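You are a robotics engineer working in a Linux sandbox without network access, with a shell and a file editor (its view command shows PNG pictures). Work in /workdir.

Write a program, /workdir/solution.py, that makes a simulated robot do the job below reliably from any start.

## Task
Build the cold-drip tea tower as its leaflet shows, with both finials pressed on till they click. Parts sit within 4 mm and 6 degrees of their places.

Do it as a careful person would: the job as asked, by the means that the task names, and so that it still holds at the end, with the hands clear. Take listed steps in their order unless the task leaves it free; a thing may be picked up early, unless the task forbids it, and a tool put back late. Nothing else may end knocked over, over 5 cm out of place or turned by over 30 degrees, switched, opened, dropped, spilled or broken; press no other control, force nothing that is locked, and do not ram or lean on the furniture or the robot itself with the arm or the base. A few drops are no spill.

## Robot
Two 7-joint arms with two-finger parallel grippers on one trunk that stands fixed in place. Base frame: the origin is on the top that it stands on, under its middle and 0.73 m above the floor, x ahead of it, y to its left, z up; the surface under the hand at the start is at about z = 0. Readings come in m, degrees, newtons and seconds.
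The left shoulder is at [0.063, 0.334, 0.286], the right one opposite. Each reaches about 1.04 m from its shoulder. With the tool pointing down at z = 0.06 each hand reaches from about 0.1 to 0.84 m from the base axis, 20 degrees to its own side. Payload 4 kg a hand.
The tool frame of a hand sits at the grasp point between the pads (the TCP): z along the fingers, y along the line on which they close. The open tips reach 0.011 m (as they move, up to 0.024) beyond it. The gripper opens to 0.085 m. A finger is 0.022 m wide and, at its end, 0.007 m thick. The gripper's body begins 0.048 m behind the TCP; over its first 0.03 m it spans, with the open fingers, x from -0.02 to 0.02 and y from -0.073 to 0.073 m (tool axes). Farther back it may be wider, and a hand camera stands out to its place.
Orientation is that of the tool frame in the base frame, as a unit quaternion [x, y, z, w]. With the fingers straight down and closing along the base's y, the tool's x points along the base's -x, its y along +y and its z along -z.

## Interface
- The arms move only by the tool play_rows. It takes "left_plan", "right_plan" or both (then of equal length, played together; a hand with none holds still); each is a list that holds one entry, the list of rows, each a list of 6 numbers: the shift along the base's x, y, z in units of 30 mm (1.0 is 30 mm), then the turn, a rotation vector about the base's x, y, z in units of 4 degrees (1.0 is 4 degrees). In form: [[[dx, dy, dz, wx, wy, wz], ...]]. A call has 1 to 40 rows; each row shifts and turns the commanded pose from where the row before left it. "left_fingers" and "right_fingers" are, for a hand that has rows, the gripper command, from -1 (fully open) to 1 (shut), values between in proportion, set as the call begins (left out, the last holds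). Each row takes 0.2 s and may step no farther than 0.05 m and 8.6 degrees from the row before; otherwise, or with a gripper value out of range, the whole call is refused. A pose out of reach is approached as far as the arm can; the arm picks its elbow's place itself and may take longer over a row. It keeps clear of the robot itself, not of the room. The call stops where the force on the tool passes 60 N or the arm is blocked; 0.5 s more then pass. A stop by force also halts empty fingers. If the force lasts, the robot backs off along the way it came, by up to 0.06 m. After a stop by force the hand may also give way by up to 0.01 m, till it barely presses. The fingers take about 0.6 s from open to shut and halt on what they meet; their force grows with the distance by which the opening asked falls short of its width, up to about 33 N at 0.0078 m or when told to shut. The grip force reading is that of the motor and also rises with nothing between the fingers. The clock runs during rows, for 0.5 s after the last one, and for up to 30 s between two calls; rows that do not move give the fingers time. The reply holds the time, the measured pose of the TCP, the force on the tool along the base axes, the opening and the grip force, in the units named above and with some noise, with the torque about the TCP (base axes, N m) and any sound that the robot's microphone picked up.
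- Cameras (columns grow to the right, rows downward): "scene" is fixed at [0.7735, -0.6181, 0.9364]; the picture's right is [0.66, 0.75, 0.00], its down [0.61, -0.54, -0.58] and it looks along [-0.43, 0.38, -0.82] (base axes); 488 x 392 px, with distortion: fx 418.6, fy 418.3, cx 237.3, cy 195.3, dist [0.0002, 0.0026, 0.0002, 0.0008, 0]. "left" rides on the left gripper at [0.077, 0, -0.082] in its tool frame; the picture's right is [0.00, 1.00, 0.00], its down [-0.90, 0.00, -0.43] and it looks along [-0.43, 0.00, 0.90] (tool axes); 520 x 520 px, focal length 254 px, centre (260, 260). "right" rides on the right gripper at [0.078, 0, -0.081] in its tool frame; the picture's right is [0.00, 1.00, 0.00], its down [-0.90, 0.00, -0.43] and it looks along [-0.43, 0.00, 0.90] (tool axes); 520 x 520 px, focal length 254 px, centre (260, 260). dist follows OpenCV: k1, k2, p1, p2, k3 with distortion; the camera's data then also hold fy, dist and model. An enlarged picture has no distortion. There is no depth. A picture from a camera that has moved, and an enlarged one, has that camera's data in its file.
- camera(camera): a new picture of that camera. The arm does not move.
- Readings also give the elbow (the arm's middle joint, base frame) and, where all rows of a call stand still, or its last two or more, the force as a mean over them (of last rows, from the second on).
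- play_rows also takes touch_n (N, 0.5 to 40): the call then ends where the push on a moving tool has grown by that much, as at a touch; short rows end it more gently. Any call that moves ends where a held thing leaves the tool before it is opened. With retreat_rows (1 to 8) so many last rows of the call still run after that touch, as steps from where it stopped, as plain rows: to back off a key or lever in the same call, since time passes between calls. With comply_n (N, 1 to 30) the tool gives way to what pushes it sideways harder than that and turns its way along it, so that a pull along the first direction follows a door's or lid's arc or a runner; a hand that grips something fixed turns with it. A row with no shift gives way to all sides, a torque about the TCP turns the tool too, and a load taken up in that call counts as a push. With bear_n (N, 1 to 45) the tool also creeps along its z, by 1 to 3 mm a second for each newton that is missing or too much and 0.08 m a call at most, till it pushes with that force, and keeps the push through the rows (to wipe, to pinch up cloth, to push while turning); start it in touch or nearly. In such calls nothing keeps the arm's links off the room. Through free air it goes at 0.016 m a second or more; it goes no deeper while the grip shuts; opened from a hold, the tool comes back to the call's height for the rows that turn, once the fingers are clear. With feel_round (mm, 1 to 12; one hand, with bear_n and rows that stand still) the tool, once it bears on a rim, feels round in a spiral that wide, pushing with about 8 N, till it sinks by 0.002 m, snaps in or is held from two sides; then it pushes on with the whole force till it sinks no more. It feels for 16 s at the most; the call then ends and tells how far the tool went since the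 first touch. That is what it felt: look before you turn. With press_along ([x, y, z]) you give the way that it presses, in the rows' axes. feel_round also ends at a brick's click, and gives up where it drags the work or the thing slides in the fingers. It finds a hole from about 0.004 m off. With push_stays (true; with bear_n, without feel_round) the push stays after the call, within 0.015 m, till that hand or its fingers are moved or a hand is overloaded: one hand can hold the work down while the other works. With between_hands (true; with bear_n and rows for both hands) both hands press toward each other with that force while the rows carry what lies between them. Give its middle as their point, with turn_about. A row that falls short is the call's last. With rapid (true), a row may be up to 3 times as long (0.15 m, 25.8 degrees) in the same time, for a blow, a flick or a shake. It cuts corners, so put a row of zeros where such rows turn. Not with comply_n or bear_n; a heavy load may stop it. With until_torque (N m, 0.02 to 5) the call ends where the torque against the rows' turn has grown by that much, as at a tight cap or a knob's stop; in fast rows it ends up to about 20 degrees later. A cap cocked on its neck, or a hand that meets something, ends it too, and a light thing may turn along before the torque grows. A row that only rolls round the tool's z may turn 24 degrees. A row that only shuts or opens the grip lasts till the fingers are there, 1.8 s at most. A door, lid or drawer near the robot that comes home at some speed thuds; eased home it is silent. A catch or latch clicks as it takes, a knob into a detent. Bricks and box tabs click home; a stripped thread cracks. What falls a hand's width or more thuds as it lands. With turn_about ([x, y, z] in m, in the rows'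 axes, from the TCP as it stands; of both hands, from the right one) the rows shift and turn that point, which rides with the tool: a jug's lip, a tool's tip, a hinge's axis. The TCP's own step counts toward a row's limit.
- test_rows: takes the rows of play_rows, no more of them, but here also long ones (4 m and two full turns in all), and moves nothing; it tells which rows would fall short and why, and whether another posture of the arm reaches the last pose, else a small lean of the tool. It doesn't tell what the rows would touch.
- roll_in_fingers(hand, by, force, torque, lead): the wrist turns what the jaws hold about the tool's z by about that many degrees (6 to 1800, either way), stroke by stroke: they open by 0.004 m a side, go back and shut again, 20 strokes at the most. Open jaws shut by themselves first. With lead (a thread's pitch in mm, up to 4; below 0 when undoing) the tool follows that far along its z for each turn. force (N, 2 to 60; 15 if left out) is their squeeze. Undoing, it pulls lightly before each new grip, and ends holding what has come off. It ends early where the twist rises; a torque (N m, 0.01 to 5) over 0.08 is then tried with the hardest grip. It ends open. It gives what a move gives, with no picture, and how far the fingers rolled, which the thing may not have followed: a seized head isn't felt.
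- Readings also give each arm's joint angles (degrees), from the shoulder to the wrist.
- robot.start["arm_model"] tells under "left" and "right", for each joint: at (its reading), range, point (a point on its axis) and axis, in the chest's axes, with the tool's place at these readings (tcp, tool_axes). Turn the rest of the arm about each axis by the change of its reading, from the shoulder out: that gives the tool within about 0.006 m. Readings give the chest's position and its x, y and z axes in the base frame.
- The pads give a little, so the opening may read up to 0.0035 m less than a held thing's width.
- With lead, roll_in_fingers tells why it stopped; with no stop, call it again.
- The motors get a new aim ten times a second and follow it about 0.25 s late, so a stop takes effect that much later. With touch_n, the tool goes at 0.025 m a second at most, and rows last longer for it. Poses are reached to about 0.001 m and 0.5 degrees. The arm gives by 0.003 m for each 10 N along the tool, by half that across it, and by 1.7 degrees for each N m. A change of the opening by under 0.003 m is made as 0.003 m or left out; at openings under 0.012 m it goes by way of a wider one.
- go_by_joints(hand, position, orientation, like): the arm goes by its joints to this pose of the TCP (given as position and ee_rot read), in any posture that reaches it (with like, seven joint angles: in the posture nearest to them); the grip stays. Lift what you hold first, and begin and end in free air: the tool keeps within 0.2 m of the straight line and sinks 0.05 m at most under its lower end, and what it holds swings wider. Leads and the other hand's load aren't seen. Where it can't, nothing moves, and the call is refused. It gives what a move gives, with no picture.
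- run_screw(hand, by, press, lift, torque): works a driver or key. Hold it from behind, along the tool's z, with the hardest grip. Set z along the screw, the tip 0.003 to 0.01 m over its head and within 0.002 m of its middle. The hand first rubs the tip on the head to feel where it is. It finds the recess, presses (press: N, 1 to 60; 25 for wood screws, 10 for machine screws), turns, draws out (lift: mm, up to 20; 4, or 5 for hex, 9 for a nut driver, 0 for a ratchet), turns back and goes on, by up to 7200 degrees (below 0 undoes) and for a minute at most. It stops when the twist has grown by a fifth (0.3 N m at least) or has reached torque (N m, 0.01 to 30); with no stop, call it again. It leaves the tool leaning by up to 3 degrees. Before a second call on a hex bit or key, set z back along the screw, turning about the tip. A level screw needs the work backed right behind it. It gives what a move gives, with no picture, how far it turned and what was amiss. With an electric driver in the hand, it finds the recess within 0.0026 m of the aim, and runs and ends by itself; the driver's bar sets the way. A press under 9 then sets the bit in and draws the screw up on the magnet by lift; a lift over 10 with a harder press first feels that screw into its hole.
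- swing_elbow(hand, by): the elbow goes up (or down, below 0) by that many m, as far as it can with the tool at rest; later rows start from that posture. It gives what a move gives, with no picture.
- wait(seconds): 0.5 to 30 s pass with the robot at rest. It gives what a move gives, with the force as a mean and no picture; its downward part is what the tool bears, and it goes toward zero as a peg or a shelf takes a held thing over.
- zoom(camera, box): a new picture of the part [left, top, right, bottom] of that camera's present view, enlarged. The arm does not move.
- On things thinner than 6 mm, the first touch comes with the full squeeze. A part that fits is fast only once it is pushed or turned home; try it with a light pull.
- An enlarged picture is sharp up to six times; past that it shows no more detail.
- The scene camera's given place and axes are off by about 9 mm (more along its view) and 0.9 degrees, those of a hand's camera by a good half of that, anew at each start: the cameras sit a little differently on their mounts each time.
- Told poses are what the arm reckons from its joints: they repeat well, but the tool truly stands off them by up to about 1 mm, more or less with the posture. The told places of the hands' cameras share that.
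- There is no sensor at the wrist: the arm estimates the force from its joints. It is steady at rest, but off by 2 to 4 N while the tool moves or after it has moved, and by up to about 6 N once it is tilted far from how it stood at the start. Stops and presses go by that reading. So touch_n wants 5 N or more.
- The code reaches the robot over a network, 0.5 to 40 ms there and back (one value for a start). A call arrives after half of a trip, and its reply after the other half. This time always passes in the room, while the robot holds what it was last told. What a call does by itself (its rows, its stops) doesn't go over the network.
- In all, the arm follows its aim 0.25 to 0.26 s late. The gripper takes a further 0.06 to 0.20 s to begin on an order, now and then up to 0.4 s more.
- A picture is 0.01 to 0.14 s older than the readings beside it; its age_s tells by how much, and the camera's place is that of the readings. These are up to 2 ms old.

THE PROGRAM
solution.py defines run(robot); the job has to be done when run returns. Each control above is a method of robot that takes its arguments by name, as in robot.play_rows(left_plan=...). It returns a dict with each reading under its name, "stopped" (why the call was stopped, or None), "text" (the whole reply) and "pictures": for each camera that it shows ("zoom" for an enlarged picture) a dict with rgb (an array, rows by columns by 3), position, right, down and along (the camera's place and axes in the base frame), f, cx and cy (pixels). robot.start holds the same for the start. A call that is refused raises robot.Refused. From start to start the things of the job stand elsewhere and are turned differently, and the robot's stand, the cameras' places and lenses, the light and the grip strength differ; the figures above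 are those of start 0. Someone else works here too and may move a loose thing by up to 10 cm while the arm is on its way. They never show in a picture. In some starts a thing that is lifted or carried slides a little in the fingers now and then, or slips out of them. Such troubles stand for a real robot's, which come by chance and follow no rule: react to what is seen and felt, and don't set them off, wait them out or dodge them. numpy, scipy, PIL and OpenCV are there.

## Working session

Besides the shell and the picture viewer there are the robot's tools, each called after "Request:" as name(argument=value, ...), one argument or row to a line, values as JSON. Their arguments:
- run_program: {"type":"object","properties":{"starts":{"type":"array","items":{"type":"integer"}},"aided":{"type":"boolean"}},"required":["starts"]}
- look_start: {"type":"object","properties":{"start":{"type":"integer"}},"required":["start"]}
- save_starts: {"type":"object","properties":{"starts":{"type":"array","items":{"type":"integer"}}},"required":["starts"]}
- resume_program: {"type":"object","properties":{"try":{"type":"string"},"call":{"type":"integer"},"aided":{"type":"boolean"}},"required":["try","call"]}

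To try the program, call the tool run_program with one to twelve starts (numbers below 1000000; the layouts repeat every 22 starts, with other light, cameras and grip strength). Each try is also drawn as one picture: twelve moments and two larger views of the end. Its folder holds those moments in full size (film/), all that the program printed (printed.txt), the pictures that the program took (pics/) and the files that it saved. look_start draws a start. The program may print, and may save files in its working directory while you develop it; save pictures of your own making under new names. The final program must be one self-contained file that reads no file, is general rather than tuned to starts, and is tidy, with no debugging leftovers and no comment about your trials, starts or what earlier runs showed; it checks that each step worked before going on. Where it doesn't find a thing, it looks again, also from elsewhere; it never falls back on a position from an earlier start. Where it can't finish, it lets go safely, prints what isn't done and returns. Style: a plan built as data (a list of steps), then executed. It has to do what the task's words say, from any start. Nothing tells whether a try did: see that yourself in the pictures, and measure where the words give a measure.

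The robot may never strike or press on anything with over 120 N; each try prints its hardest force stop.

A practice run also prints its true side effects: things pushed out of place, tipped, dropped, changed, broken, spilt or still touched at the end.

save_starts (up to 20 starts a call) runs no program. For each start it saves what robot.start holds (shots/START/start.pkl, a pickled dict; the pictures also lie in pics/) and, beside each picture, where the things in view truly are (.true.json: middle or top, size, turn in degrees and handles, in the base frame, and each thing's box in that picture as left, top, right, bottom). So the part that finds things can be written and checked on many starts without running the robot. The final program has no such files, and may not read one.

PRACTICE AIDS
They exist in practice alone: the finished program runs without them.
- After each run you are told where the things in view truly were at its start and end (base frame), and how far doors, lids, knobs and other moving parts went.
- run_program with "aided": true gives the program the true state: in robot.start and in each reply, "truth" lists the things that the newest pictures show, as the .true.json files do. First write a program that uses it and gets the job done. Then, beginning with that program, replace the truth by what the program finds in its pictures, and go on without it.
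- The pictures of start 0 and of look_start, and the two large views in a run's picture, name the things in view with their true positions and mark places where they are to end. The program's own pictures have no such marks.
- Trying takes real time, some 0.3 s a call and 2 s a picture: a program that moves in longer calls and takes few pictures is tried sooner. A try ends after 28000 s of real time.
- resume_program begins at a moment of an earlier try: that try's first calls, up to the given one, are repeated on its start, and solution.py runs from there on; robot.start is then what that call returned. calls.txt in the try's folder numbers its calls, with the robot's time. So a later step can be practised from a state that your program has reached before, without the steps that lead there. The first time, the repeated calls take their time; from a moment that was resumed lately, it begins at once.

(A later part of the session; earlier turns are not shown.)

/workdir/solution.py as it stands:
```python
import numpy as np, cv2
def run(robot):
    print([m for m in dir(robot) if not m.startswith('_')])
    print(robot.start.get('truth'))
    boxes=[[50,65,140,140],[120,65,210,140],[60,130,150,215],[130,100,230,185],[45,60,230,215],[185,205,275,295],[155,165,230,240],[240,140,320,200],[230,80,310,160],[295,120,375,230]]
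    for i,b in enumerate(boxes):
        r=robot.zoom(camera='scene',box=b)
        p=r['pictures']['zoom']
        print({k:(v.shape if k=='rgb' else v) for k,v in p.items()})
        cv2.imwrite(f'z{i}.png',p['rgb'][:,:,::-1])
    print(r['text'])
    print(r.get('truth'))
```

View /workdir/dev/a.png

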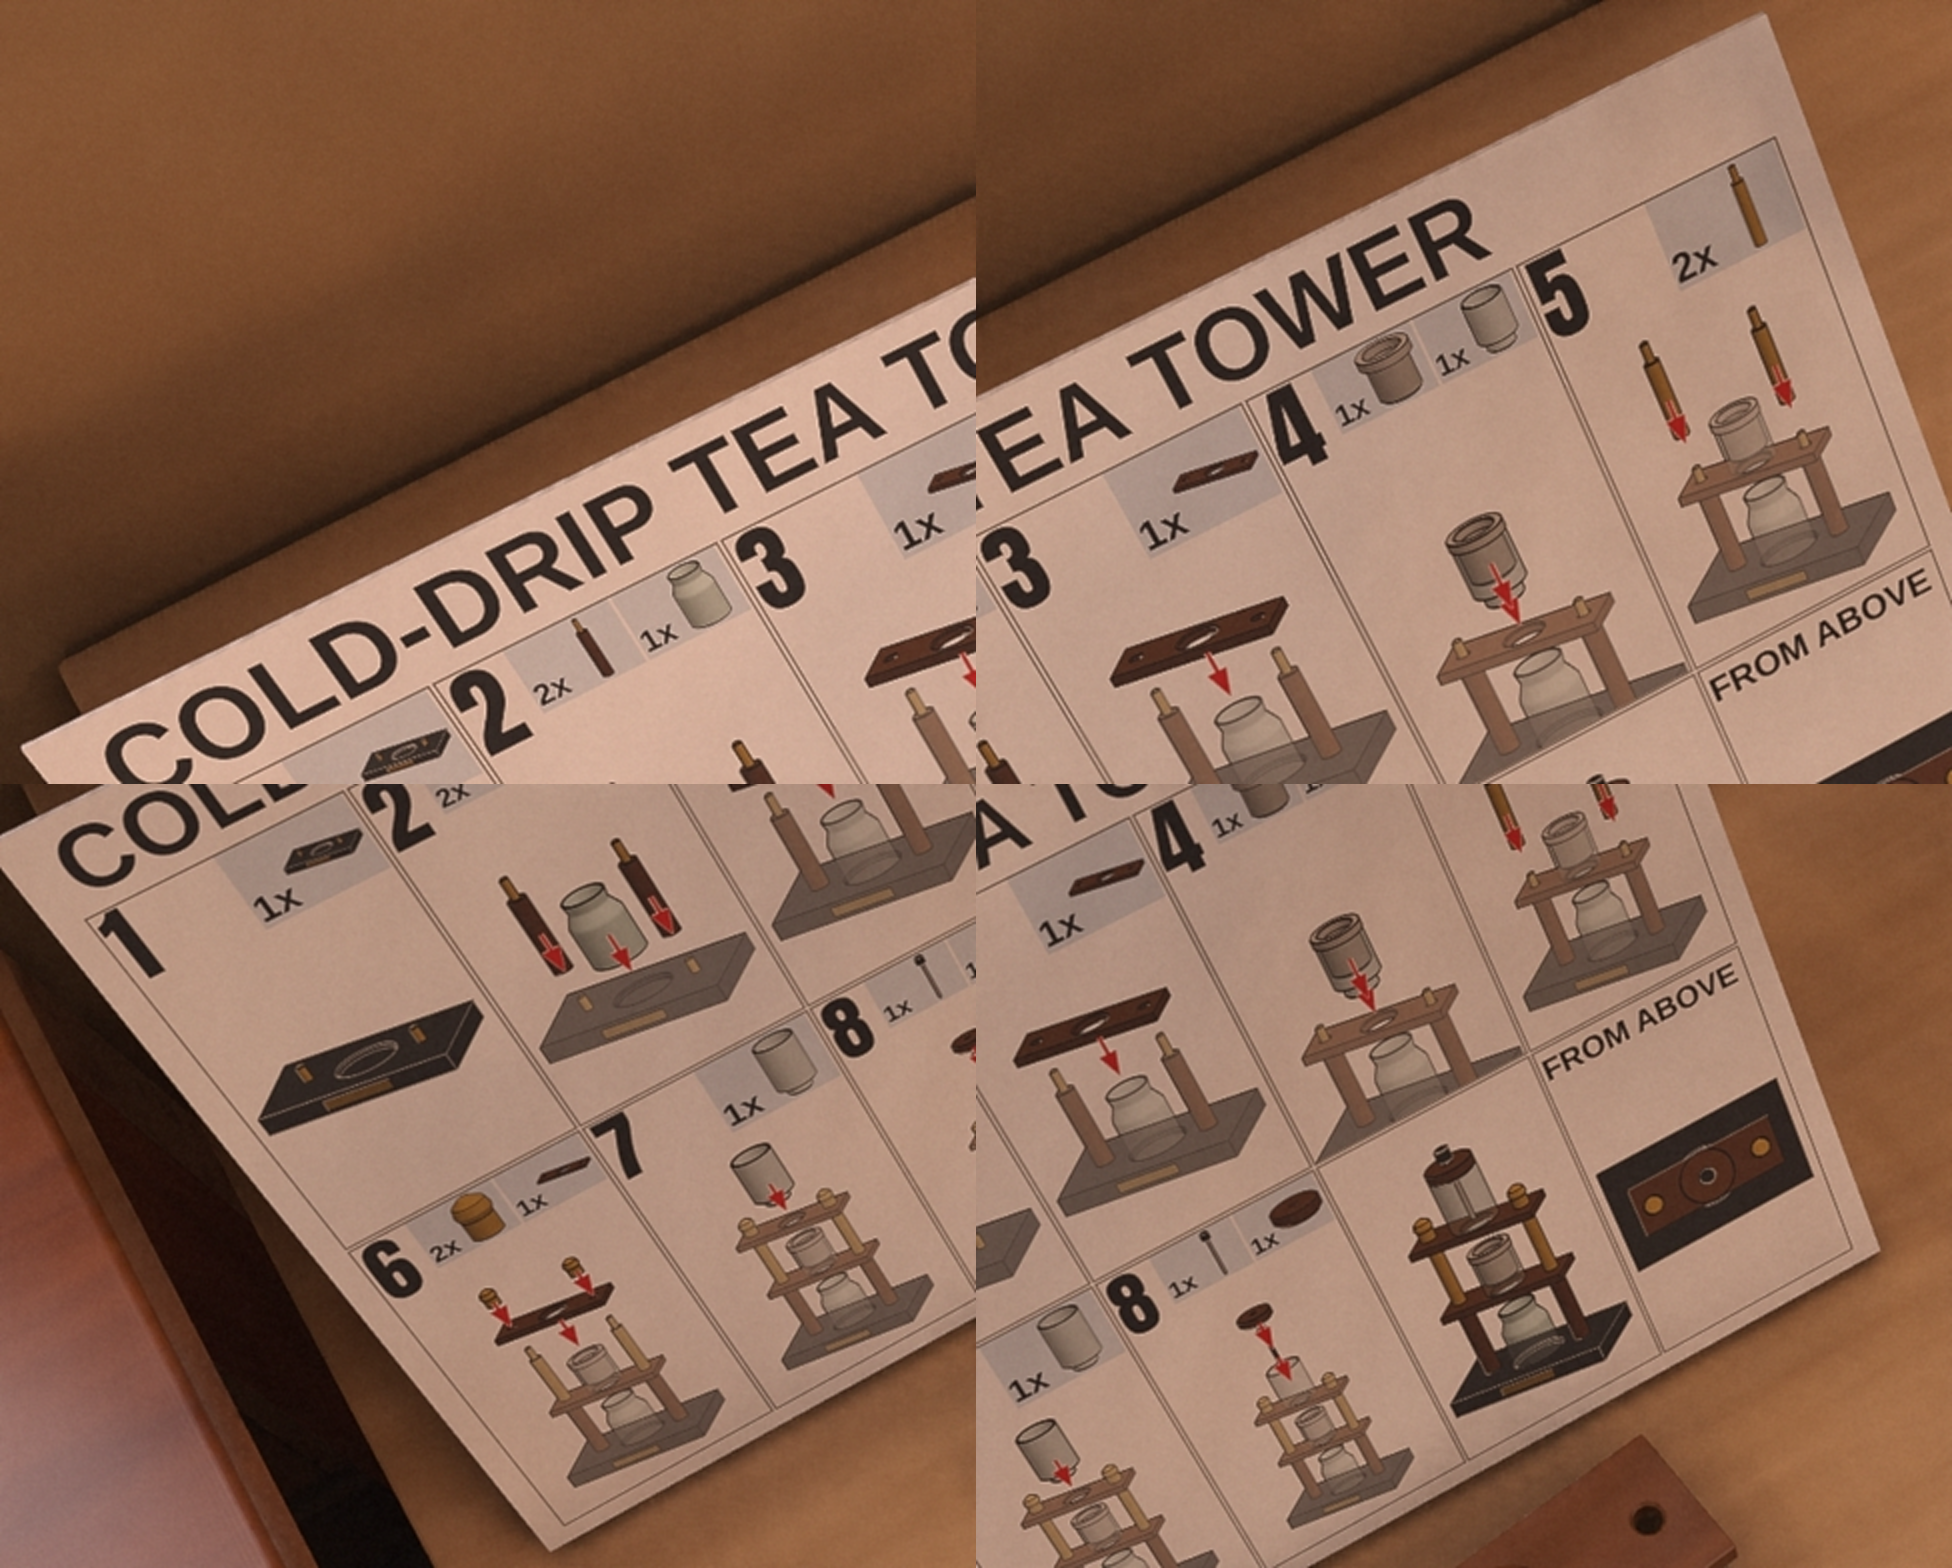

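View /workdir/dev/b.png

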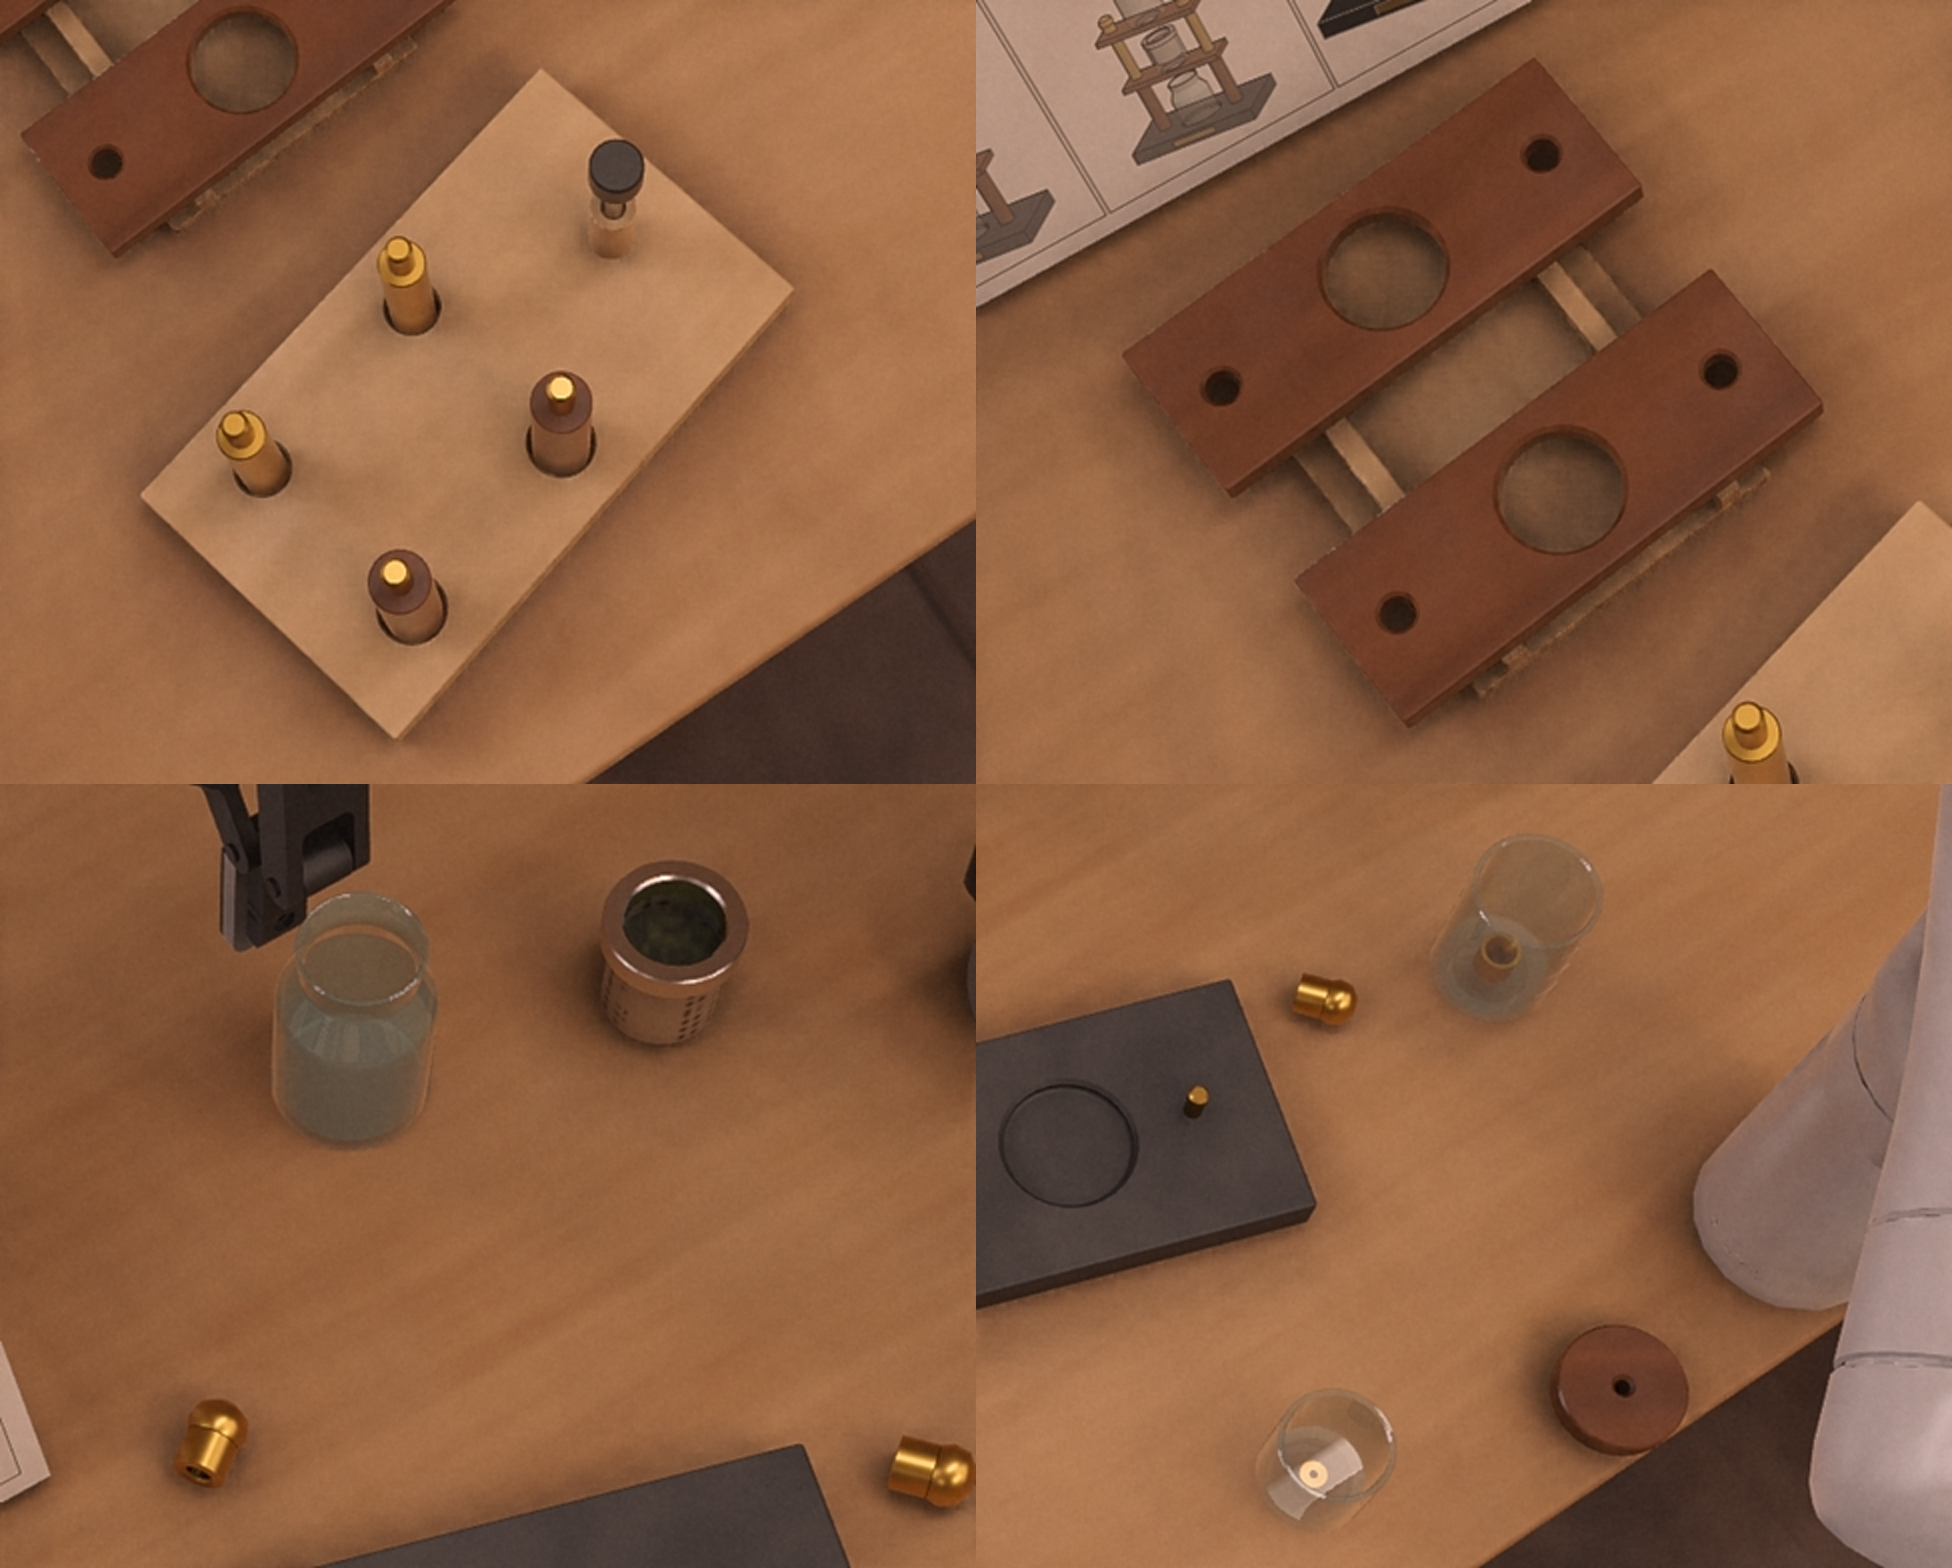

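```bash
cd /workdir; cat > dev/ortho.py <<'E'
import pickle, numpy as np, cv2, json
ims=[]
for s in [0,1,3,4,5,14,20,21]:
    d=pickle.load(open(f'shots/{s}/start.pkl','rb'))
    p=d['pictures']['scene']
    xs=np.arange(0.9,-0.3,-0.0025); ys=np.arange(0.6,-0.7,-0.0027)
    X,Y=np.meshgrid(xs,ys,indexing='ij')
    P=np.stack([X,Y,0*X],-1)-p['position']
    z=P@p['along'];u=P@p['right']/z*p['f']+p['cx'];v=P@p['down']/z*p['f']+p['cy']
    im=cv2.remap(p['rgb'][:,:,::-1].copy(),u.astype('f'),v.astype('f'),cv2.INTER_LINEAR)
    f=lambda x,y:(int((0.6-y)/0.0027),int((0.9-x)/0.0025))
    for q in [(0,0),(0.06,0.33),(0.06,-0.33)]: cv2.circle(im,f(*q),4,(0,255,0),-1)
    for x in np.arange(-0.2,0.9,0.2): cv2.line(im,f(x,0.6),f(x,0.57),(0,255,255),1)
    cv2.putText(im,str(s),(5,25),0,0.8,(0,255,0),2)
    ims.append(im)
cv2.imwrite('dev/a.png',np.vstack([np.hstack(ims[:4]),np.hstack(ims[4:])]))
E
python3 dev/ortho.py; python3 - <<'E'
import json,collections,pickle,numpy as np
D=collections.defaultdict(list)
for s in range(22):
    th={}
    for c in ['scene','left','right']:
        for t in json.load(open(f'/workdir/shots/{s}/pics/000_{c}.true.json'))['things']:
            th[(t['name'],tuple(t['centre']))]=t
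    for (n,c),t in th.items(): D[n].append((s,c,t['yaw'],tuple(t['size'])))
    d=pickle.load(open(f'/workdir/shots/{s}/start.pkl','rb'))
    b=[t for (n,c),t in th.items() if n=='tower base']
    l=[t for (n,c),t in th.items() if n=='leaflet']
    print(s,len(th),[(t['centre'][:2],t['yaw']) for t in b+l],d['left_position'],d['right_position'],d['pictures']['left']['f'],d['pictures']['right']['f'],d['pictures']['left']['rgb'].shape)
for n,v in D.items():
    c=np.array([q[1] for q in v]); print(n,len(v),c.min(0),c.max(0),set(q[3] for q in v))
E
```

```text
0 16 [([0.293, -0.177], 139.0)] [0.4595, 0.0025, 0.3655] [0.4628, -0.5931, 0.2637] 254.2 254.2 (520, 520, 3)
1 16 [([0.327, 0.123], -17.0), ([0.64, -0.142], 179.0)] [0.487, 0.4903, 0.2747] [0.3713, -0.0604, 0.307] 254.2 254.2 (520, 520, 3)
2 16 [([0.32, 0.11], 180.0), ([0.488, -0.248], -160.0)] [0.447, 0.4464, 0.3398] [0.3728, -0.0478, 0.2988] 254.2 254.2 (520, 520, 3)
3 16 [([0.309, -0.321], -135.0)] [0.5354, -0.0905, 0.2764] [0.3963, -0.4859, 0.3284] 254.2 254.2 (520, 520, 3)
4 16 [([0.301, -0.134], -116.0)] [0.5391, 0.0697, 0.2987] [0.3725, -0.2691, 0.3519] 254.2 254.2 (520, 520, 3)
5 16 [([0.3, 0.143], 178.0), ([0.535, -0.206], -170.0)] [0.4258, 0.3379, 0.2792] [0.3747, -0.034, 0.3065] 254.2 254.2 (520, 520, 3)
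6 16 [([0.35, 0.115], -175.0), ([0.452, -0.273], -172.0)] [0.4438, 0.4428, 0.3157] [0.3752, -0.0174, 0.2985] 254.2 254.2 (520, 520, 3)
7 16 [([0.426, -0.153], 39.0), ([0.295, -0.594], 131.0)] [0.4546, -0.0695, 0.3662] [0.4415, -0.487, 0.2629] 254.2 254.2 (520, 520, 3)
8 16 [([0.371, 0.09], -93.0), ([0.49, -0.189], -171.0)] [0.3495, 0.4161, 0.3506] [0.3749, 0.0282, 0.2708] 254.2 254.2 (520, 520, 3)
9 16 [([0.304, -0.201], 44.0), ([0.258, -0.573], 138.0)] [0.4579, -0.0377, 0.3661] [0.39, -0.4392, 0.3335] 254.2 254.2 (520, 520, 3)
10 16 [([0.384, -0.138], -143.0)] [0.4539, 0.0728, 0.3658] [0.4182, -0.3474, 0.2932] 254.2 254.2 (520, 520, 3)
11 16 [([0.39, -0.21], -126.0)] [0.4598, -0.0037, 0.3654] [0.4868, -0.4833, 0.3427] 254.2 254.2 (520, 520, 3)
12 16 [([0.342, -0.175], -29.0), ([0.352, -0.641], 139.0)] [0.459, -0.0271, 0.3656] [0.4536, -0.5047, 0.3569] 254.2 254.2 (520, 520, 3)
13 16 [([0.38, 0.069], 6.0), ([0.59, -0.191], -179.0)] [0.3649, 0.4026, 0.3288] [0.3752, 0.0204, 0.3429] 254.2 254.2 (520, 520, 3)
14 16 [([0.299, -0.167], -47.0), ([0.291, -0.58], 129.0)] [0.4597, 0.0128, 0.3658] [0.4142, -0.5068, 0.3112] 254.2 254.2 (520, 520, 3)
15 16 [([0.405, -0.043], 65.0), ([0.385, -0.611], 132.0)] [0.456, 0.0569, 0.3634] [0.4492, -0.4584, 0.286] 254.2 254.2 (520, 520, 3)
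16 16 [([0.265, -0.288], -141.0), ([0.265, -0.622], 136.0)] [0.5433, -0.0116, 0.2814] [0.3584, -0.5144, 0.364] 254.2 254.2 (520, 520, 3)
17 16 [([0.333, 0.097], 179.0), ([0.425, -0.289], 171.0)] [0.3956, 0.3728, 0.3258] [0.3748, -0.033, 0.2826] 254.2 254.2 (520, 520, 3)
18 16 [([0.264, -0.116], -46.0)] [0.4596, 0.0106, 0.3658] [0.5286, -0.4336, 0.2755] 254.2 254.2 (520, 520, 3)
19 16 [([0.4, -0.061], -42.0), ([0.256, -0.573], 129.0)] [0.4462, 0.1111, 0.2586] [0.4808, -0.4106, 0.3176] 254.2 254.2 (520, 520, 3)
20 16 [([0.312, 0.111], -167.0), ([0.507, -0.257], -162.0)] [0.2715, 0.7443, 0.2777] [0.3761, 0.0142, 0.3214] 254.2 254.2 (520, 520, 3)
21 16 [([0.302, 0.25], -95.0)] [0.4069, 0.4329, 0.2939] [0.376, 0.0163, 0.3594] 254.2 254.2 (520, 520, 3)
tower base 22 [ 0.264 -0.321  0.02 ] [0.426 0.25  0.02 ] {(0.2, 0.12, 0.04)}
drip flask 21 [ 0.027 -0.319  0.04 ] [0.428 0.292 0.04 ] {(0.058, 0.058, 0.08)}
walnut column 44 [ 0.544 -0.352  0.067] [0.7   0.318 0.067] {(0.02, 0.02, 0.121)}
brass column 44 [ 0.534 -0.394  0.059] [0.698 0.253 0.059] {(0.016, 0.016, 0.106)}
tower shelf 44 [ 0.301 -0.54   0.021] [0.637 0.15  0.021] {(0.156, 0.056, 0.01)}
short brew glass 20 [-0.007 -0.224  0.032] [0.47  0.309 0.032] {(0.05, 0.05, 0.064)}
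leaf basket 22 [ 0.105 -0.21   0.024] [0.407 0.309 0.024] {(0.052, 0.052, 0.047)}
tall water glass 22 [ 0.017 -0.381  0.044] [0.361 0.157 0.044] {(0.058, 0.058, 0.088)}
tank lid 22 [-0.055 -0.342  0.009] [0.484 0.352 0.009] {(0.058, 0.058, 0.018)}
drip needle 22 [ 0.475 -0.269  0.071] [0.594 0.293 0.071] {(0.018, 0.018, 0.102)}
tower finial 43 [-0.048 -0.173  0.011] [0.51  0.323 0.011] {(0.022, 0.022, 0.028)}
shelf rest 8 [ 0.392 -0.468  0.008] [0.593 0.051 0.008] {(0.11, 0.15, 0.016)}
leaflet 15 [ 0.256 -0.641  0.133] [ 0.64  -0.142  0.133] {(0.42, 0.193, 0.265)}
column rack 3 [ 0.546 -0.253  0.033] [0.607 0.265 0.033] {(0.205, 0.12, 0.065)}
```

View /workdir/dev/a.png

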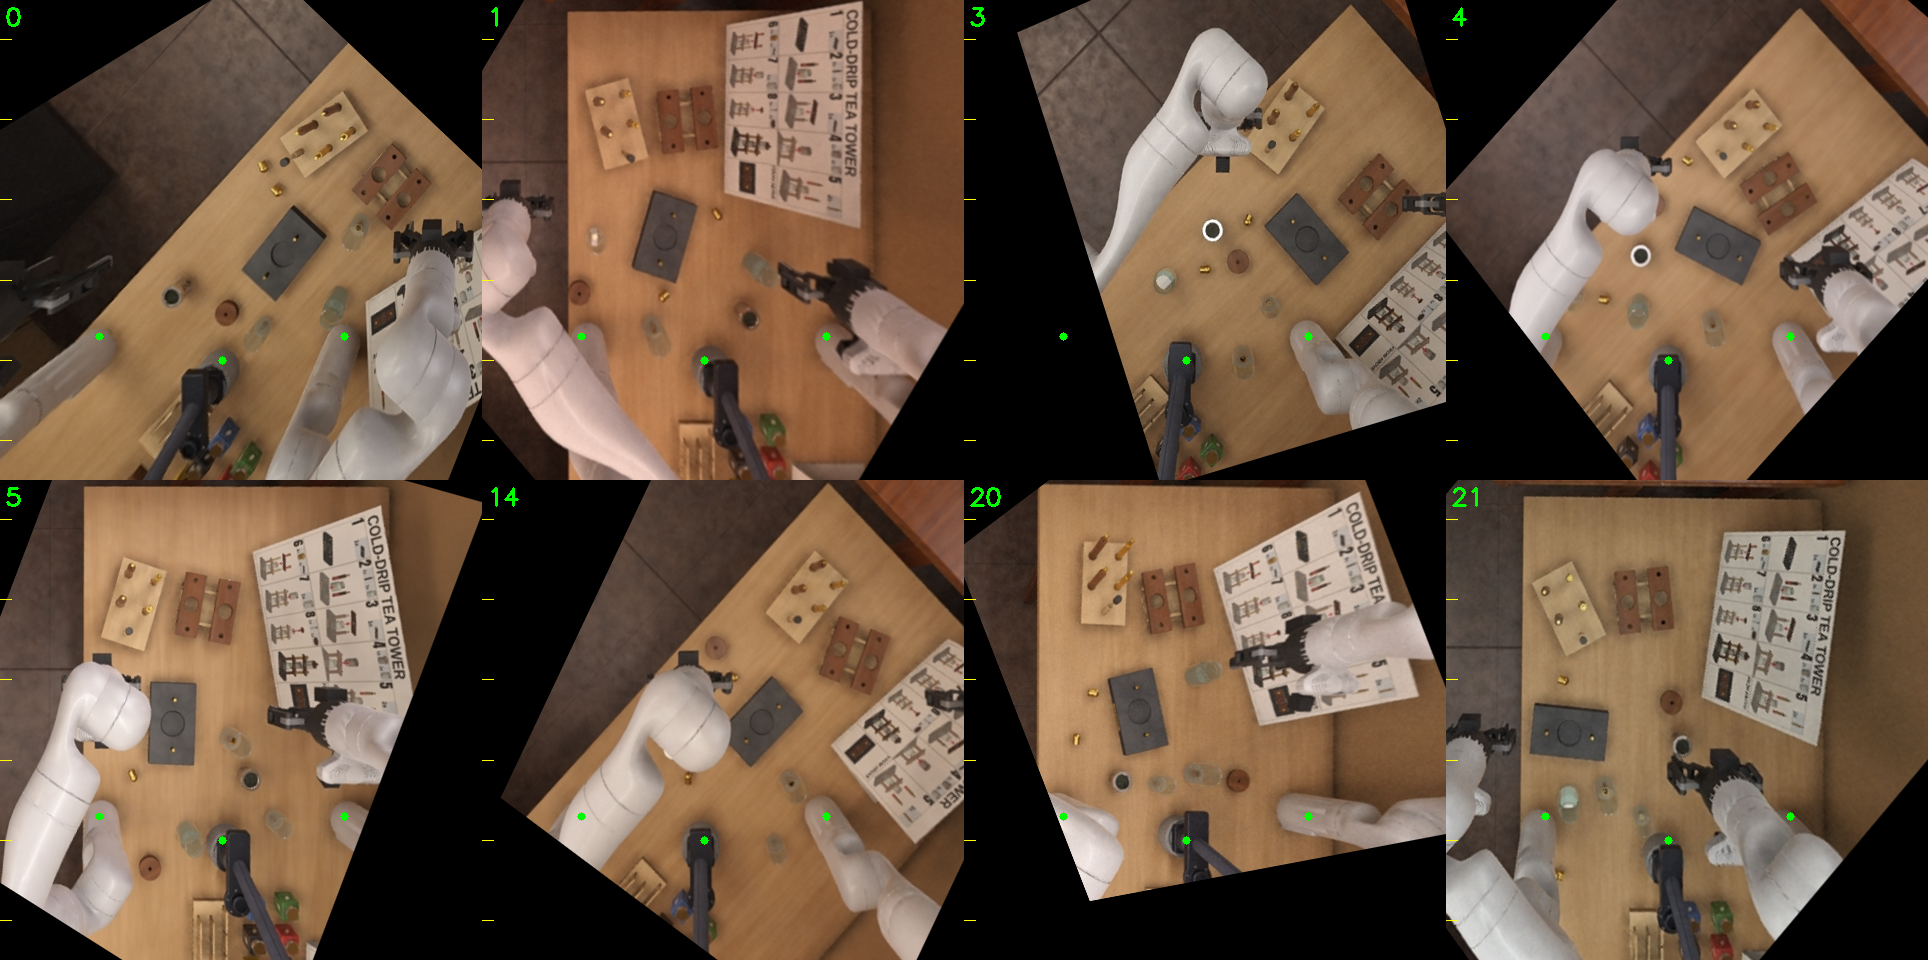

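```bash
cd /workdir; python3 - <<'E'
import pickle,numpy as np
for s in [0,1,5,20,21]:
    d=pickle.load(open(f'/workdir/shots/{s}/start.pkl','rb'))
    print(s,[ (d['arm_model'][h]['point'][0],d['arm_model'][h]['point'][1],d[h+'_joint angles']) for h in ['left','right']])
E
cat > dev/lib0.py <<'E'
import numpy as np, cv2, time, pickle
from scipy.spatial.transform import Rotation as Rot
def down(yaw):
    return Rot.from_euler('z',yaw,degrees=True)*Rot.from_quat([0,1,0,0])
class R:
    def __init__(s,robot):
        s.r=robot; s.last=robot.start; s.n=0; s.log=[]
        s.cmd={h:(np.array(robot.start[h+'_position']),Rot.from_quat(robot.start[h+'_ee_rot'])) for h in ('left','right')}
    def pose(s,h): return np.array(s.last[h+'_position']),Rot.from_quat(s.last[h+'_ee_rot'])
    def move(s,h,p,rot=None,step=0.04,fingers=None,hold=0,base='meas',**kw):
        p0,r0=s.pose(h) if base=='meas' else s.cmd[h]
        p=np.array(p,float); rot=r0 if rot is None else rot
        d=p-p0; w=(rot*r0.inv()).as_rotvec(degrees=True)
        n=int(max(1,np.ceil(np.linalg.norm(d)/step),np.ceil(np.linalg.norm(w)/8)))
        rows=[list(d/n/0.03)+list(w/n/4)]*n+[[0]*6]*hold
        a={h+'_plan':[rows]}
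        if fingers is not None: a[h+'_fingers']=fingers
        t=time.time(); s.last=s.r.play_rows(**a,**kw); s.cmd[h]=(p,rot)
        q,r=s.pose(h)
        print(h,'->',p.round(4),'err',((q-p)*1000).round(1),(r*rot.inv()).as_rotvec(degrees=True).round(2),'F',s.last[h+'_wrist_force'],'op',s.last[h+'_opening'],s.last[h+'_gripper_force'],s.last['stopped'],list(s.last.get('pictures',{})),round(time.time()-t,2),s.last['time'])
        return s.last
    def pic(s,h,name,box=None):
        t=time.time()
        r=s.r.camera(camera=h) if box is None else s.r.zoom(camera=h,box=box)
        p=r['pictures'][h if box is None else 'zoom']
        cv2.imwrite(name+'.png',p['rgb'][:,:,::-1])
        q={k:v for k,v in p.items() if k!='rgb'}
        q['tool']={k:s.last[k] for k in s.last if k.startswith(h)}; q['truth']=r.get('truth')
        pickle.dump(q,open(name+'.pkl','wb'))
        print('pic',name,round(time.time()-t,2),list(r))
        return p
E
cat dev/lib0.py > solution.py; cat >> solution.py <<'E'
def run(robot):
    r=R(robot)
    r.move('left',[0.45,0.23,0.27],down(0)); print(r.last['text']); print(list(r.last))
    r.pic('left','a0')
    r.move('left',[0.50,0.25,0.20],down(0))
    r.pic('left','a1')
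    r.move('left',[0.32,0.12,0.12],down(0))
    r.pic('left','a2')
    r.pic('left','a2z',[130,130,390,390])
    r.move('left',[0.32,0.12,0.25],down(90))
    r.pic('left','a3')
    r.move('left',[0.32,0.12,0.25],down(170))
    r.move('left',[0.32,0.12,0.25],Rot.from_euler('y',30,degrees=True)*down(170))
    r.pic('left','a4')
    r.move('left',[0.32,0.12,0.25],Rot.from_euler('y',60,degrees=True)*down(170))
    r.pic('left','a5')
    print(r.last['text'])
    for f in [-0.5,0,0.5,0.8,1]:
        r.move('left',r.pose('left')[0],fingers=f,hold=3)
    r.pic('left','a6')
    r.pic('scene','a7')
    print(robot.test_rows(left_plan=[[[30,0,0,0,0,0]]]))
    print(robot.test_rows(left_plan=[[[1,0,0,0,0,0]]]))
E
```

```text
0 [([0.06, 0.33, -0.1283], [0.0631, 0.3344, 0.0], [35.0, 29.3, -8.3, 57.1, 4.0, 93.9, 138.1]), ([0.06, -0.33, -0.1283], [0.0583, -0.3351, 0.0], [-18.9, 26.0, 22.5, 82.3, -10.1, 73.6, -137.9])]
1 [([0.06, 0.33, -0.1283], [0.0611, 0.3353, 0.0], [11.9, 26.6, 50.3, 86.7, -20.7, 76.4, -139.7]), ([0.06, -0.33, -0.1283], [0.0628, -0.3346, 0.0], [31.3, 15.4, -12.4, 89.0, 3.4, 76.0, 135.9])]
5 [([0.06, 0.33, -0.1283], [0.0556, 0.3331, 0.0], [-55.4, 29.2, -80.3, 99.5, 29.6, 76.9, 149.1]), ([0.06, -0.33, -0.1283], [0.0634, -0.3342, 0.0], [38.8, 17.7, -5.9, 85.6, 1.8, 76.9, 135.2])]
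20 [([0.06, 0.33, -0.1283], [0.0549, 0.3316, 0.0], [-72.8, 23.8, -14.6, 82.7, 6.1, 74.3, -122.4]), ([0.06, -0.33, -0.1283], [0.0639, -0.3337, 0.0], [45.9, 21.9, -2.0, 76.4, 0.7, 81.7, 132.1])]
21 [([0.06, 0.33, -0.1283], [0.0638, 0.3338, 0.0], [45.1, 22.3, 85.2, 101.3, -22.8, 77.6, -135.0]), ([0.06, -0.33, -0.1283], [0.064, -0.3336, 0.0], [47.7, 21.6, 0.5, 69.9, -0.2, 88.5, 132.6])]
```

Request:
run_program(
  starts=[1],
)

```text
start 1: the program ran to its end; ended at 17 s after 23 calls; force stops 0; side effects: none; picture: runs/005_start1/film.png
truly, at the start (base frame, m): tower base middle [0.327, 0.123, 0.02], turned -17.0 degrees; drip flask middle [0.255, -0.118, 0.04], turned 109.0 degrees; walnut column middle [0.662, 0.302, 0.067], turned -165.0 degrees; brass column middle [0.68, 0.235, 0.059], turned -165.0 degrees; tower shelf middle [0.612, 0.108, 0.021], turned -174.0 degrees; walnut column middle [0.59, 0.283, 0.067], turned -165.0 degrees; brass column middle [0.608, 0.215, 0.059], turned -165.0 degrees; tower shelf middle [0.621, 0.018, 0.021], turned -174.0 degrees; short brew glass middle [0.327, 0.309, 0.032], turned 163.0 degrees; leaf basket middle [0.14, -0.086, 0.024], turned 147.0 degrees; tall water glass middle [0.104, 0.157, 0.044], turned -171.0 degrees; tank lid middle [0.187, 0.352, 0.009], turned 147.0 degrees; drip needle middle [0.536, 0.232, 0.071], turned -165.0 degrees; tower finial middle [0.379, -0.02, 0.011], turned 35.0 degrees; tower finial middle [0.177, 0.126, 0.011], turned -52.0 degrees; leaflet middle [0.64, -0.142, 0.133], turned 179.0 degrees
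truly, at the end (base frame, m): tower base middle [0.327, 0.123, 0.02], turned -17.0 degrees; drip flask middle [0.255, -0.118, 0.04], turned 109.0 degrees; walnut column middle [0.662, 0.302, 0.067], turned -165.0 degrees; brass column middle [0.68, 0.235, 0.059], turned -165.0 degrees; tower shelf middle [0.612, 0.108, 0.021], turned -174.0 degrees; walnut column middle [0.59, 0.283, 0.067], turned -165.0 degrees; brass column middle [0.608, 0.215, 0.059], turned -165.0 degrees; tower shelf middle [0.621, 0.018, 0.021], turned -174.0 degrees; short brew glass middle [0.327, 0.309, 0.032], turned 163.0 degrees; leaf basket middle [0.14, -0.086, 0.024], turned 147.0 degrees; tall water glass middle [0.104, 0.157, 0.044], turned -171.0 degrees; tank lid middle [0.187, 0.352, 0.009], turned 147.0 degrees; drip needle middle [0.536, 0.232, 0.071], turned -165.0 degrees; tower finial middle [0.379, -0.02, 0.011], turned 35.0 degrees; tower finial middle [0.177, 0.126, 0.011], turned -52.0 degrees; shelf rest middle [0.616, 0.063, 0.008], turned -174.0 degrees
69.3] [ -65.16  -33.17 -113.06] F [-0.6, -1.3, 1.7] op 0.0852 0.0 None [] 1.18 8.9
pic a5 0.59 ['stopped', 'text', 'taken', 'pictures']
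time: 8.9
left_position: [0.3198, 0.1248, 0.1807]
left_ee_rot: [-0.368, 0.93, -0.004, 0.001]
left_wrist_force: [-0.6, -1.3, 1.7]
left_moment: [0.23, -0.11, -0.04]
left_opening: 0.0852
left_gripper_force: 0.0
left_joint angles: [83.0, 80.3, 129.1, 119.8, -59.7, 117.2, -175.5]
left_elbow: [0.126, -0.081, 0.3521]
left hand out of reach, approached as far as the arm can: row 1 (row 1: joint 6, 7 at its end (1 is at the shoulder); short by 0.004 m and 8.0 degrees)
right_position: [0.3713, -0.0604, 0.3069]
right_ee_rot: [0.0, 1.0, 0.0, 0.0]
right_wrist_force: [0.0, 0.1, 0.0]
right_moment: [-0.02, 0.0, 0.0]
right_opening: 0.0852
right_gripper_force: 0.1
right_joint angles: [31.3, 15.3, -12.4, 89.0, 3.4, 76.0, 135.9]
right_elbow: [0.157, -0.2779, 0.6921]
left joints allow a turn about the tool's z of: [360.0, 0.0]
chest position: [0.0, 0.0, 0.286]
chest axes: [[1.0, 0.0, 0.0], [0.0, 1.0, 0.0], [0.0, 0.0, 1.0]]
left -> [0.3198 0.1248 0.1807] err [-0.3 -0.2  0.1] [0. 0. 0.] F [-0.7, -1.4, 1.6] op 0.0644 0.0 None [] 1.11 10.7
left -> [0.3195 0.1246 0.1808] err [ 0.   0.  -0.1] [0. 0. 0.] F [-0.5, -1.3, 1.6] op 0.0424 0.0 None [] 1.93 12.3
left -> [0.3195 0.1246 0.1807] err [0. 0. 0.] [0. 0. 0.] F [-0.5, -1.4, 1.6] op 0.0212 0.0 None [] 2.28 14.1
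left -> [0.3195 0.1246 0.1807] err [0. 0. 0.] [0. 0. 0.] F [-0.5, -1.4, 1.6] op 0.0084 0.0 None [] 1.77 15.6
left -> [0.3195 0.1246 0.1807] err [0. 0. 0.] [0. 0. 0.] F [-0.6, -1.4, 1.5] op 0.0 19.4 None [] 1.15 17.1
pic a6 0.66 ['stopped', 'text', 'taken', 'pictures']
pic a7 0.6 ['stopped', 'text', 'taken', 'pictures']
{'stopped': None, 'text': 'left hand would fall short: row 1 (row 1: joint 6, 7 at its end (1 is at the shoulder); short by 0.886 m and 0.0 degrees; no clear posture reaches the last pose from here)', 'left hand would fall short': 'row 1 (row 1: joint 6, 7 at its end (1 is at the shoulder); short by 0.886 m and 0.0 degrees; no clear posture reaches the last pose from here)', 'pictures': {}}
{'stopped': None, 'text': 'left hand would fall short: row 1 (row 1: joint 6, 7 at its end (1 is at the shoulder); short by 0.011 m and 0.0 degrees; another posture of the arm reaches the last pose)', 'left hand would fall short': 'row 1 (row 1: joint 6, 7 at its end (1 is at the shoulder); short by 0.011 m and 0.0 degrees; another posture of the arm reaches the last pose)', 'pictures': {}}
```

```bash
cd /workdir/runs/005_start1; head -50 printed.txt; python3 -c "
import cv2,numpy as np
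f=lambda i: cv2.resize(cv2.imread(i+'.png'),(520,520))
cv2.imwrite('/workdir/dev/a.png',np.vstack([np.hstack([f(n) for n in ['a0','a1','a2']]),np.hstack([f(n) for n in ['a2z','a3','a4']]),np.hstack([f(n) for n in ['a5','a6','a7']])]))
"
```

```text
left -> [0.45 0.23 0.27] err [-0.5  0.   0. ] [ 0.23 -0.11  0.  ] F [0.1, -0.1, 0.5] op 0.0852 0.1 None [] 1.7 1.9
time: 1.9
left_position: [0.4495, 0.23, 0.27]
left_ee_rot: [0.0, 1.0, 0.002, 0.001]
left_wrist_force: [0.1, -0.1, 0.5]
left_moment: [-0.08, -0.06, 0.04]
left_opening: 0.0852
left_gripper_force: 0.1
left_joint angles: [55.5, 20.1, 56.1, 97.5, -17.3, 71.7, -175.5]
left_elbow: [0.1511, 0.2121, 0.6791]
right_position: [0.3714, -0.0603, 0.3069]
right_ee_rot: [0.0, 1.0, 0.0, 0.0]
right_wrist_force: [0.0, 0.0, 0.1]
right_moment: [0.01, -0.01, -0.01]
right_opening: 0.0852
right_gripper_force: 0.0
right_joint angles: [31.3, 15.4, -12.4, 88.9, 3.4, 76.1, 135.9]
right_elbow: [0.157, -0.2769, 0.6918]
left joints allow a turn about the tool's z of: [360.0, -40.0]
chest position: [0.0, 0.0, 0.286]
chest axes: [[1.0, 0.0, 0.0], [0.0, 1.0, 0.0], [0.0, 0.0, 1.0]]
['stopped', 'text', 'time', 'left_position', 'left_ee_rot', 'left_wrist_force', 'left_moment', 'left_opening', 'left_gripper_force', 'left_joint angles', 'left_elbow', 'right_position', 'right_ee_rot', 'right_wrist_force', 'right_moment', 'right_opening', 'right_gripper_force', 'right_joint angles', 'right_elbow', "left joints allow a turn about the tool's z of", 'chest position', 'chest axes', 'pictures']
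pic a0 0.67 ['stopped', 'text', 'taken', 'pictures']
left -> [0.5  0.25 0.2 ] err [0.5 0.1 0. ] [ 0.    0.23 -0.11] F [0.5, -0.1, 1.0] op 0.0852 0.0 None [] 1.05 3.1
pic a1 0.62 ['stopped', 'text', 'taken', 'pictures']
left -> [0.32 0.12 0.12] err [-1.2  0.1 -0.2] [ 0.11 -0.23  0.  ] F [-0.4, 0.3, 0.4] op 0.0852 0.0 None [] 2.38 4.8
pic a2 0.64 ['stopped', 'text', 'taken', 'pictures']
pic a2z 0.51 ['stopped', 'text', '2.00 times; it has an f, cx and cy of its own', 'pictures']
left -> [0.32 0.12 0.25] err [ -0.2   0.9 -69.5] [  0.08  -0.25 -47.8 ] F [0.2, 0.0, -1.3] op 0.0852 0.1 None [] 1.57 6.8
pic a3 1.07 ['stopped', 'text', 'taken', 'pictures']
left -> [0.32 0.12 0.25] err [  0.2   1.8 -69.1] [ 1.000e-01 -4.400e-01 -1.278e+02] F [0.7, -0.9, -0.5] op 0.0852 0.0 None [] 1.17 7.5
left -> [0.32 0.12 0.25] err [ -0.7   3.2 -69.1] [ -33.21  -17.02 -123.74] F [-0.5, -0.6, -1.0] op 0.0852 0.1 None [] 1.17 8.2
pic a4 0.59 ['stopped', 'text', 'taken', 'pictures']
left -> [0.32 0.12 0.25] err [ -0.2   4.8 -69.3] [ -65.16  -33.17 -113.06] F [-0.6, -1.3, 1.7] op 0.0852 0.0 None [] 1.18 8.9
pic a5 0.59 ['stopped', 'text', 'taken', 'pictures']
time: 8.9
left_position: [0.3198, 0.1248, 0.1807]
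left_ee_rot: [-0.368, 0.93, -0.004, 0.001]
left_wrist_force: [-0.6, -1.3, 1.7]
left_moment: [0.23, -0.11, -0.04]
left_opening: 0.0852
left_gripper_force: 0.0
left_joint angles: [83.0, 80.3, 129.1, 119.8, -59.7, 117.2, -175.5]
left_elbow: [0.126, -0.081, 0.3521]
left hand out of reach, approached as far as the arm can: row 1 (row 1: joint 6, 7 at its end (1 is at the shoulder); short by 0.004 m and 8.0 degrees)
right_position: [0.3713, -0.0604, 0.3069]
right_ee_rot: [0.0, 1.0, 0.0, 0.0]
right_wrist_force: [0.0, 0.1, 0.0]
right_moment: [-0.02, 0.0, 0.0]
right_opening: 0.0852
```

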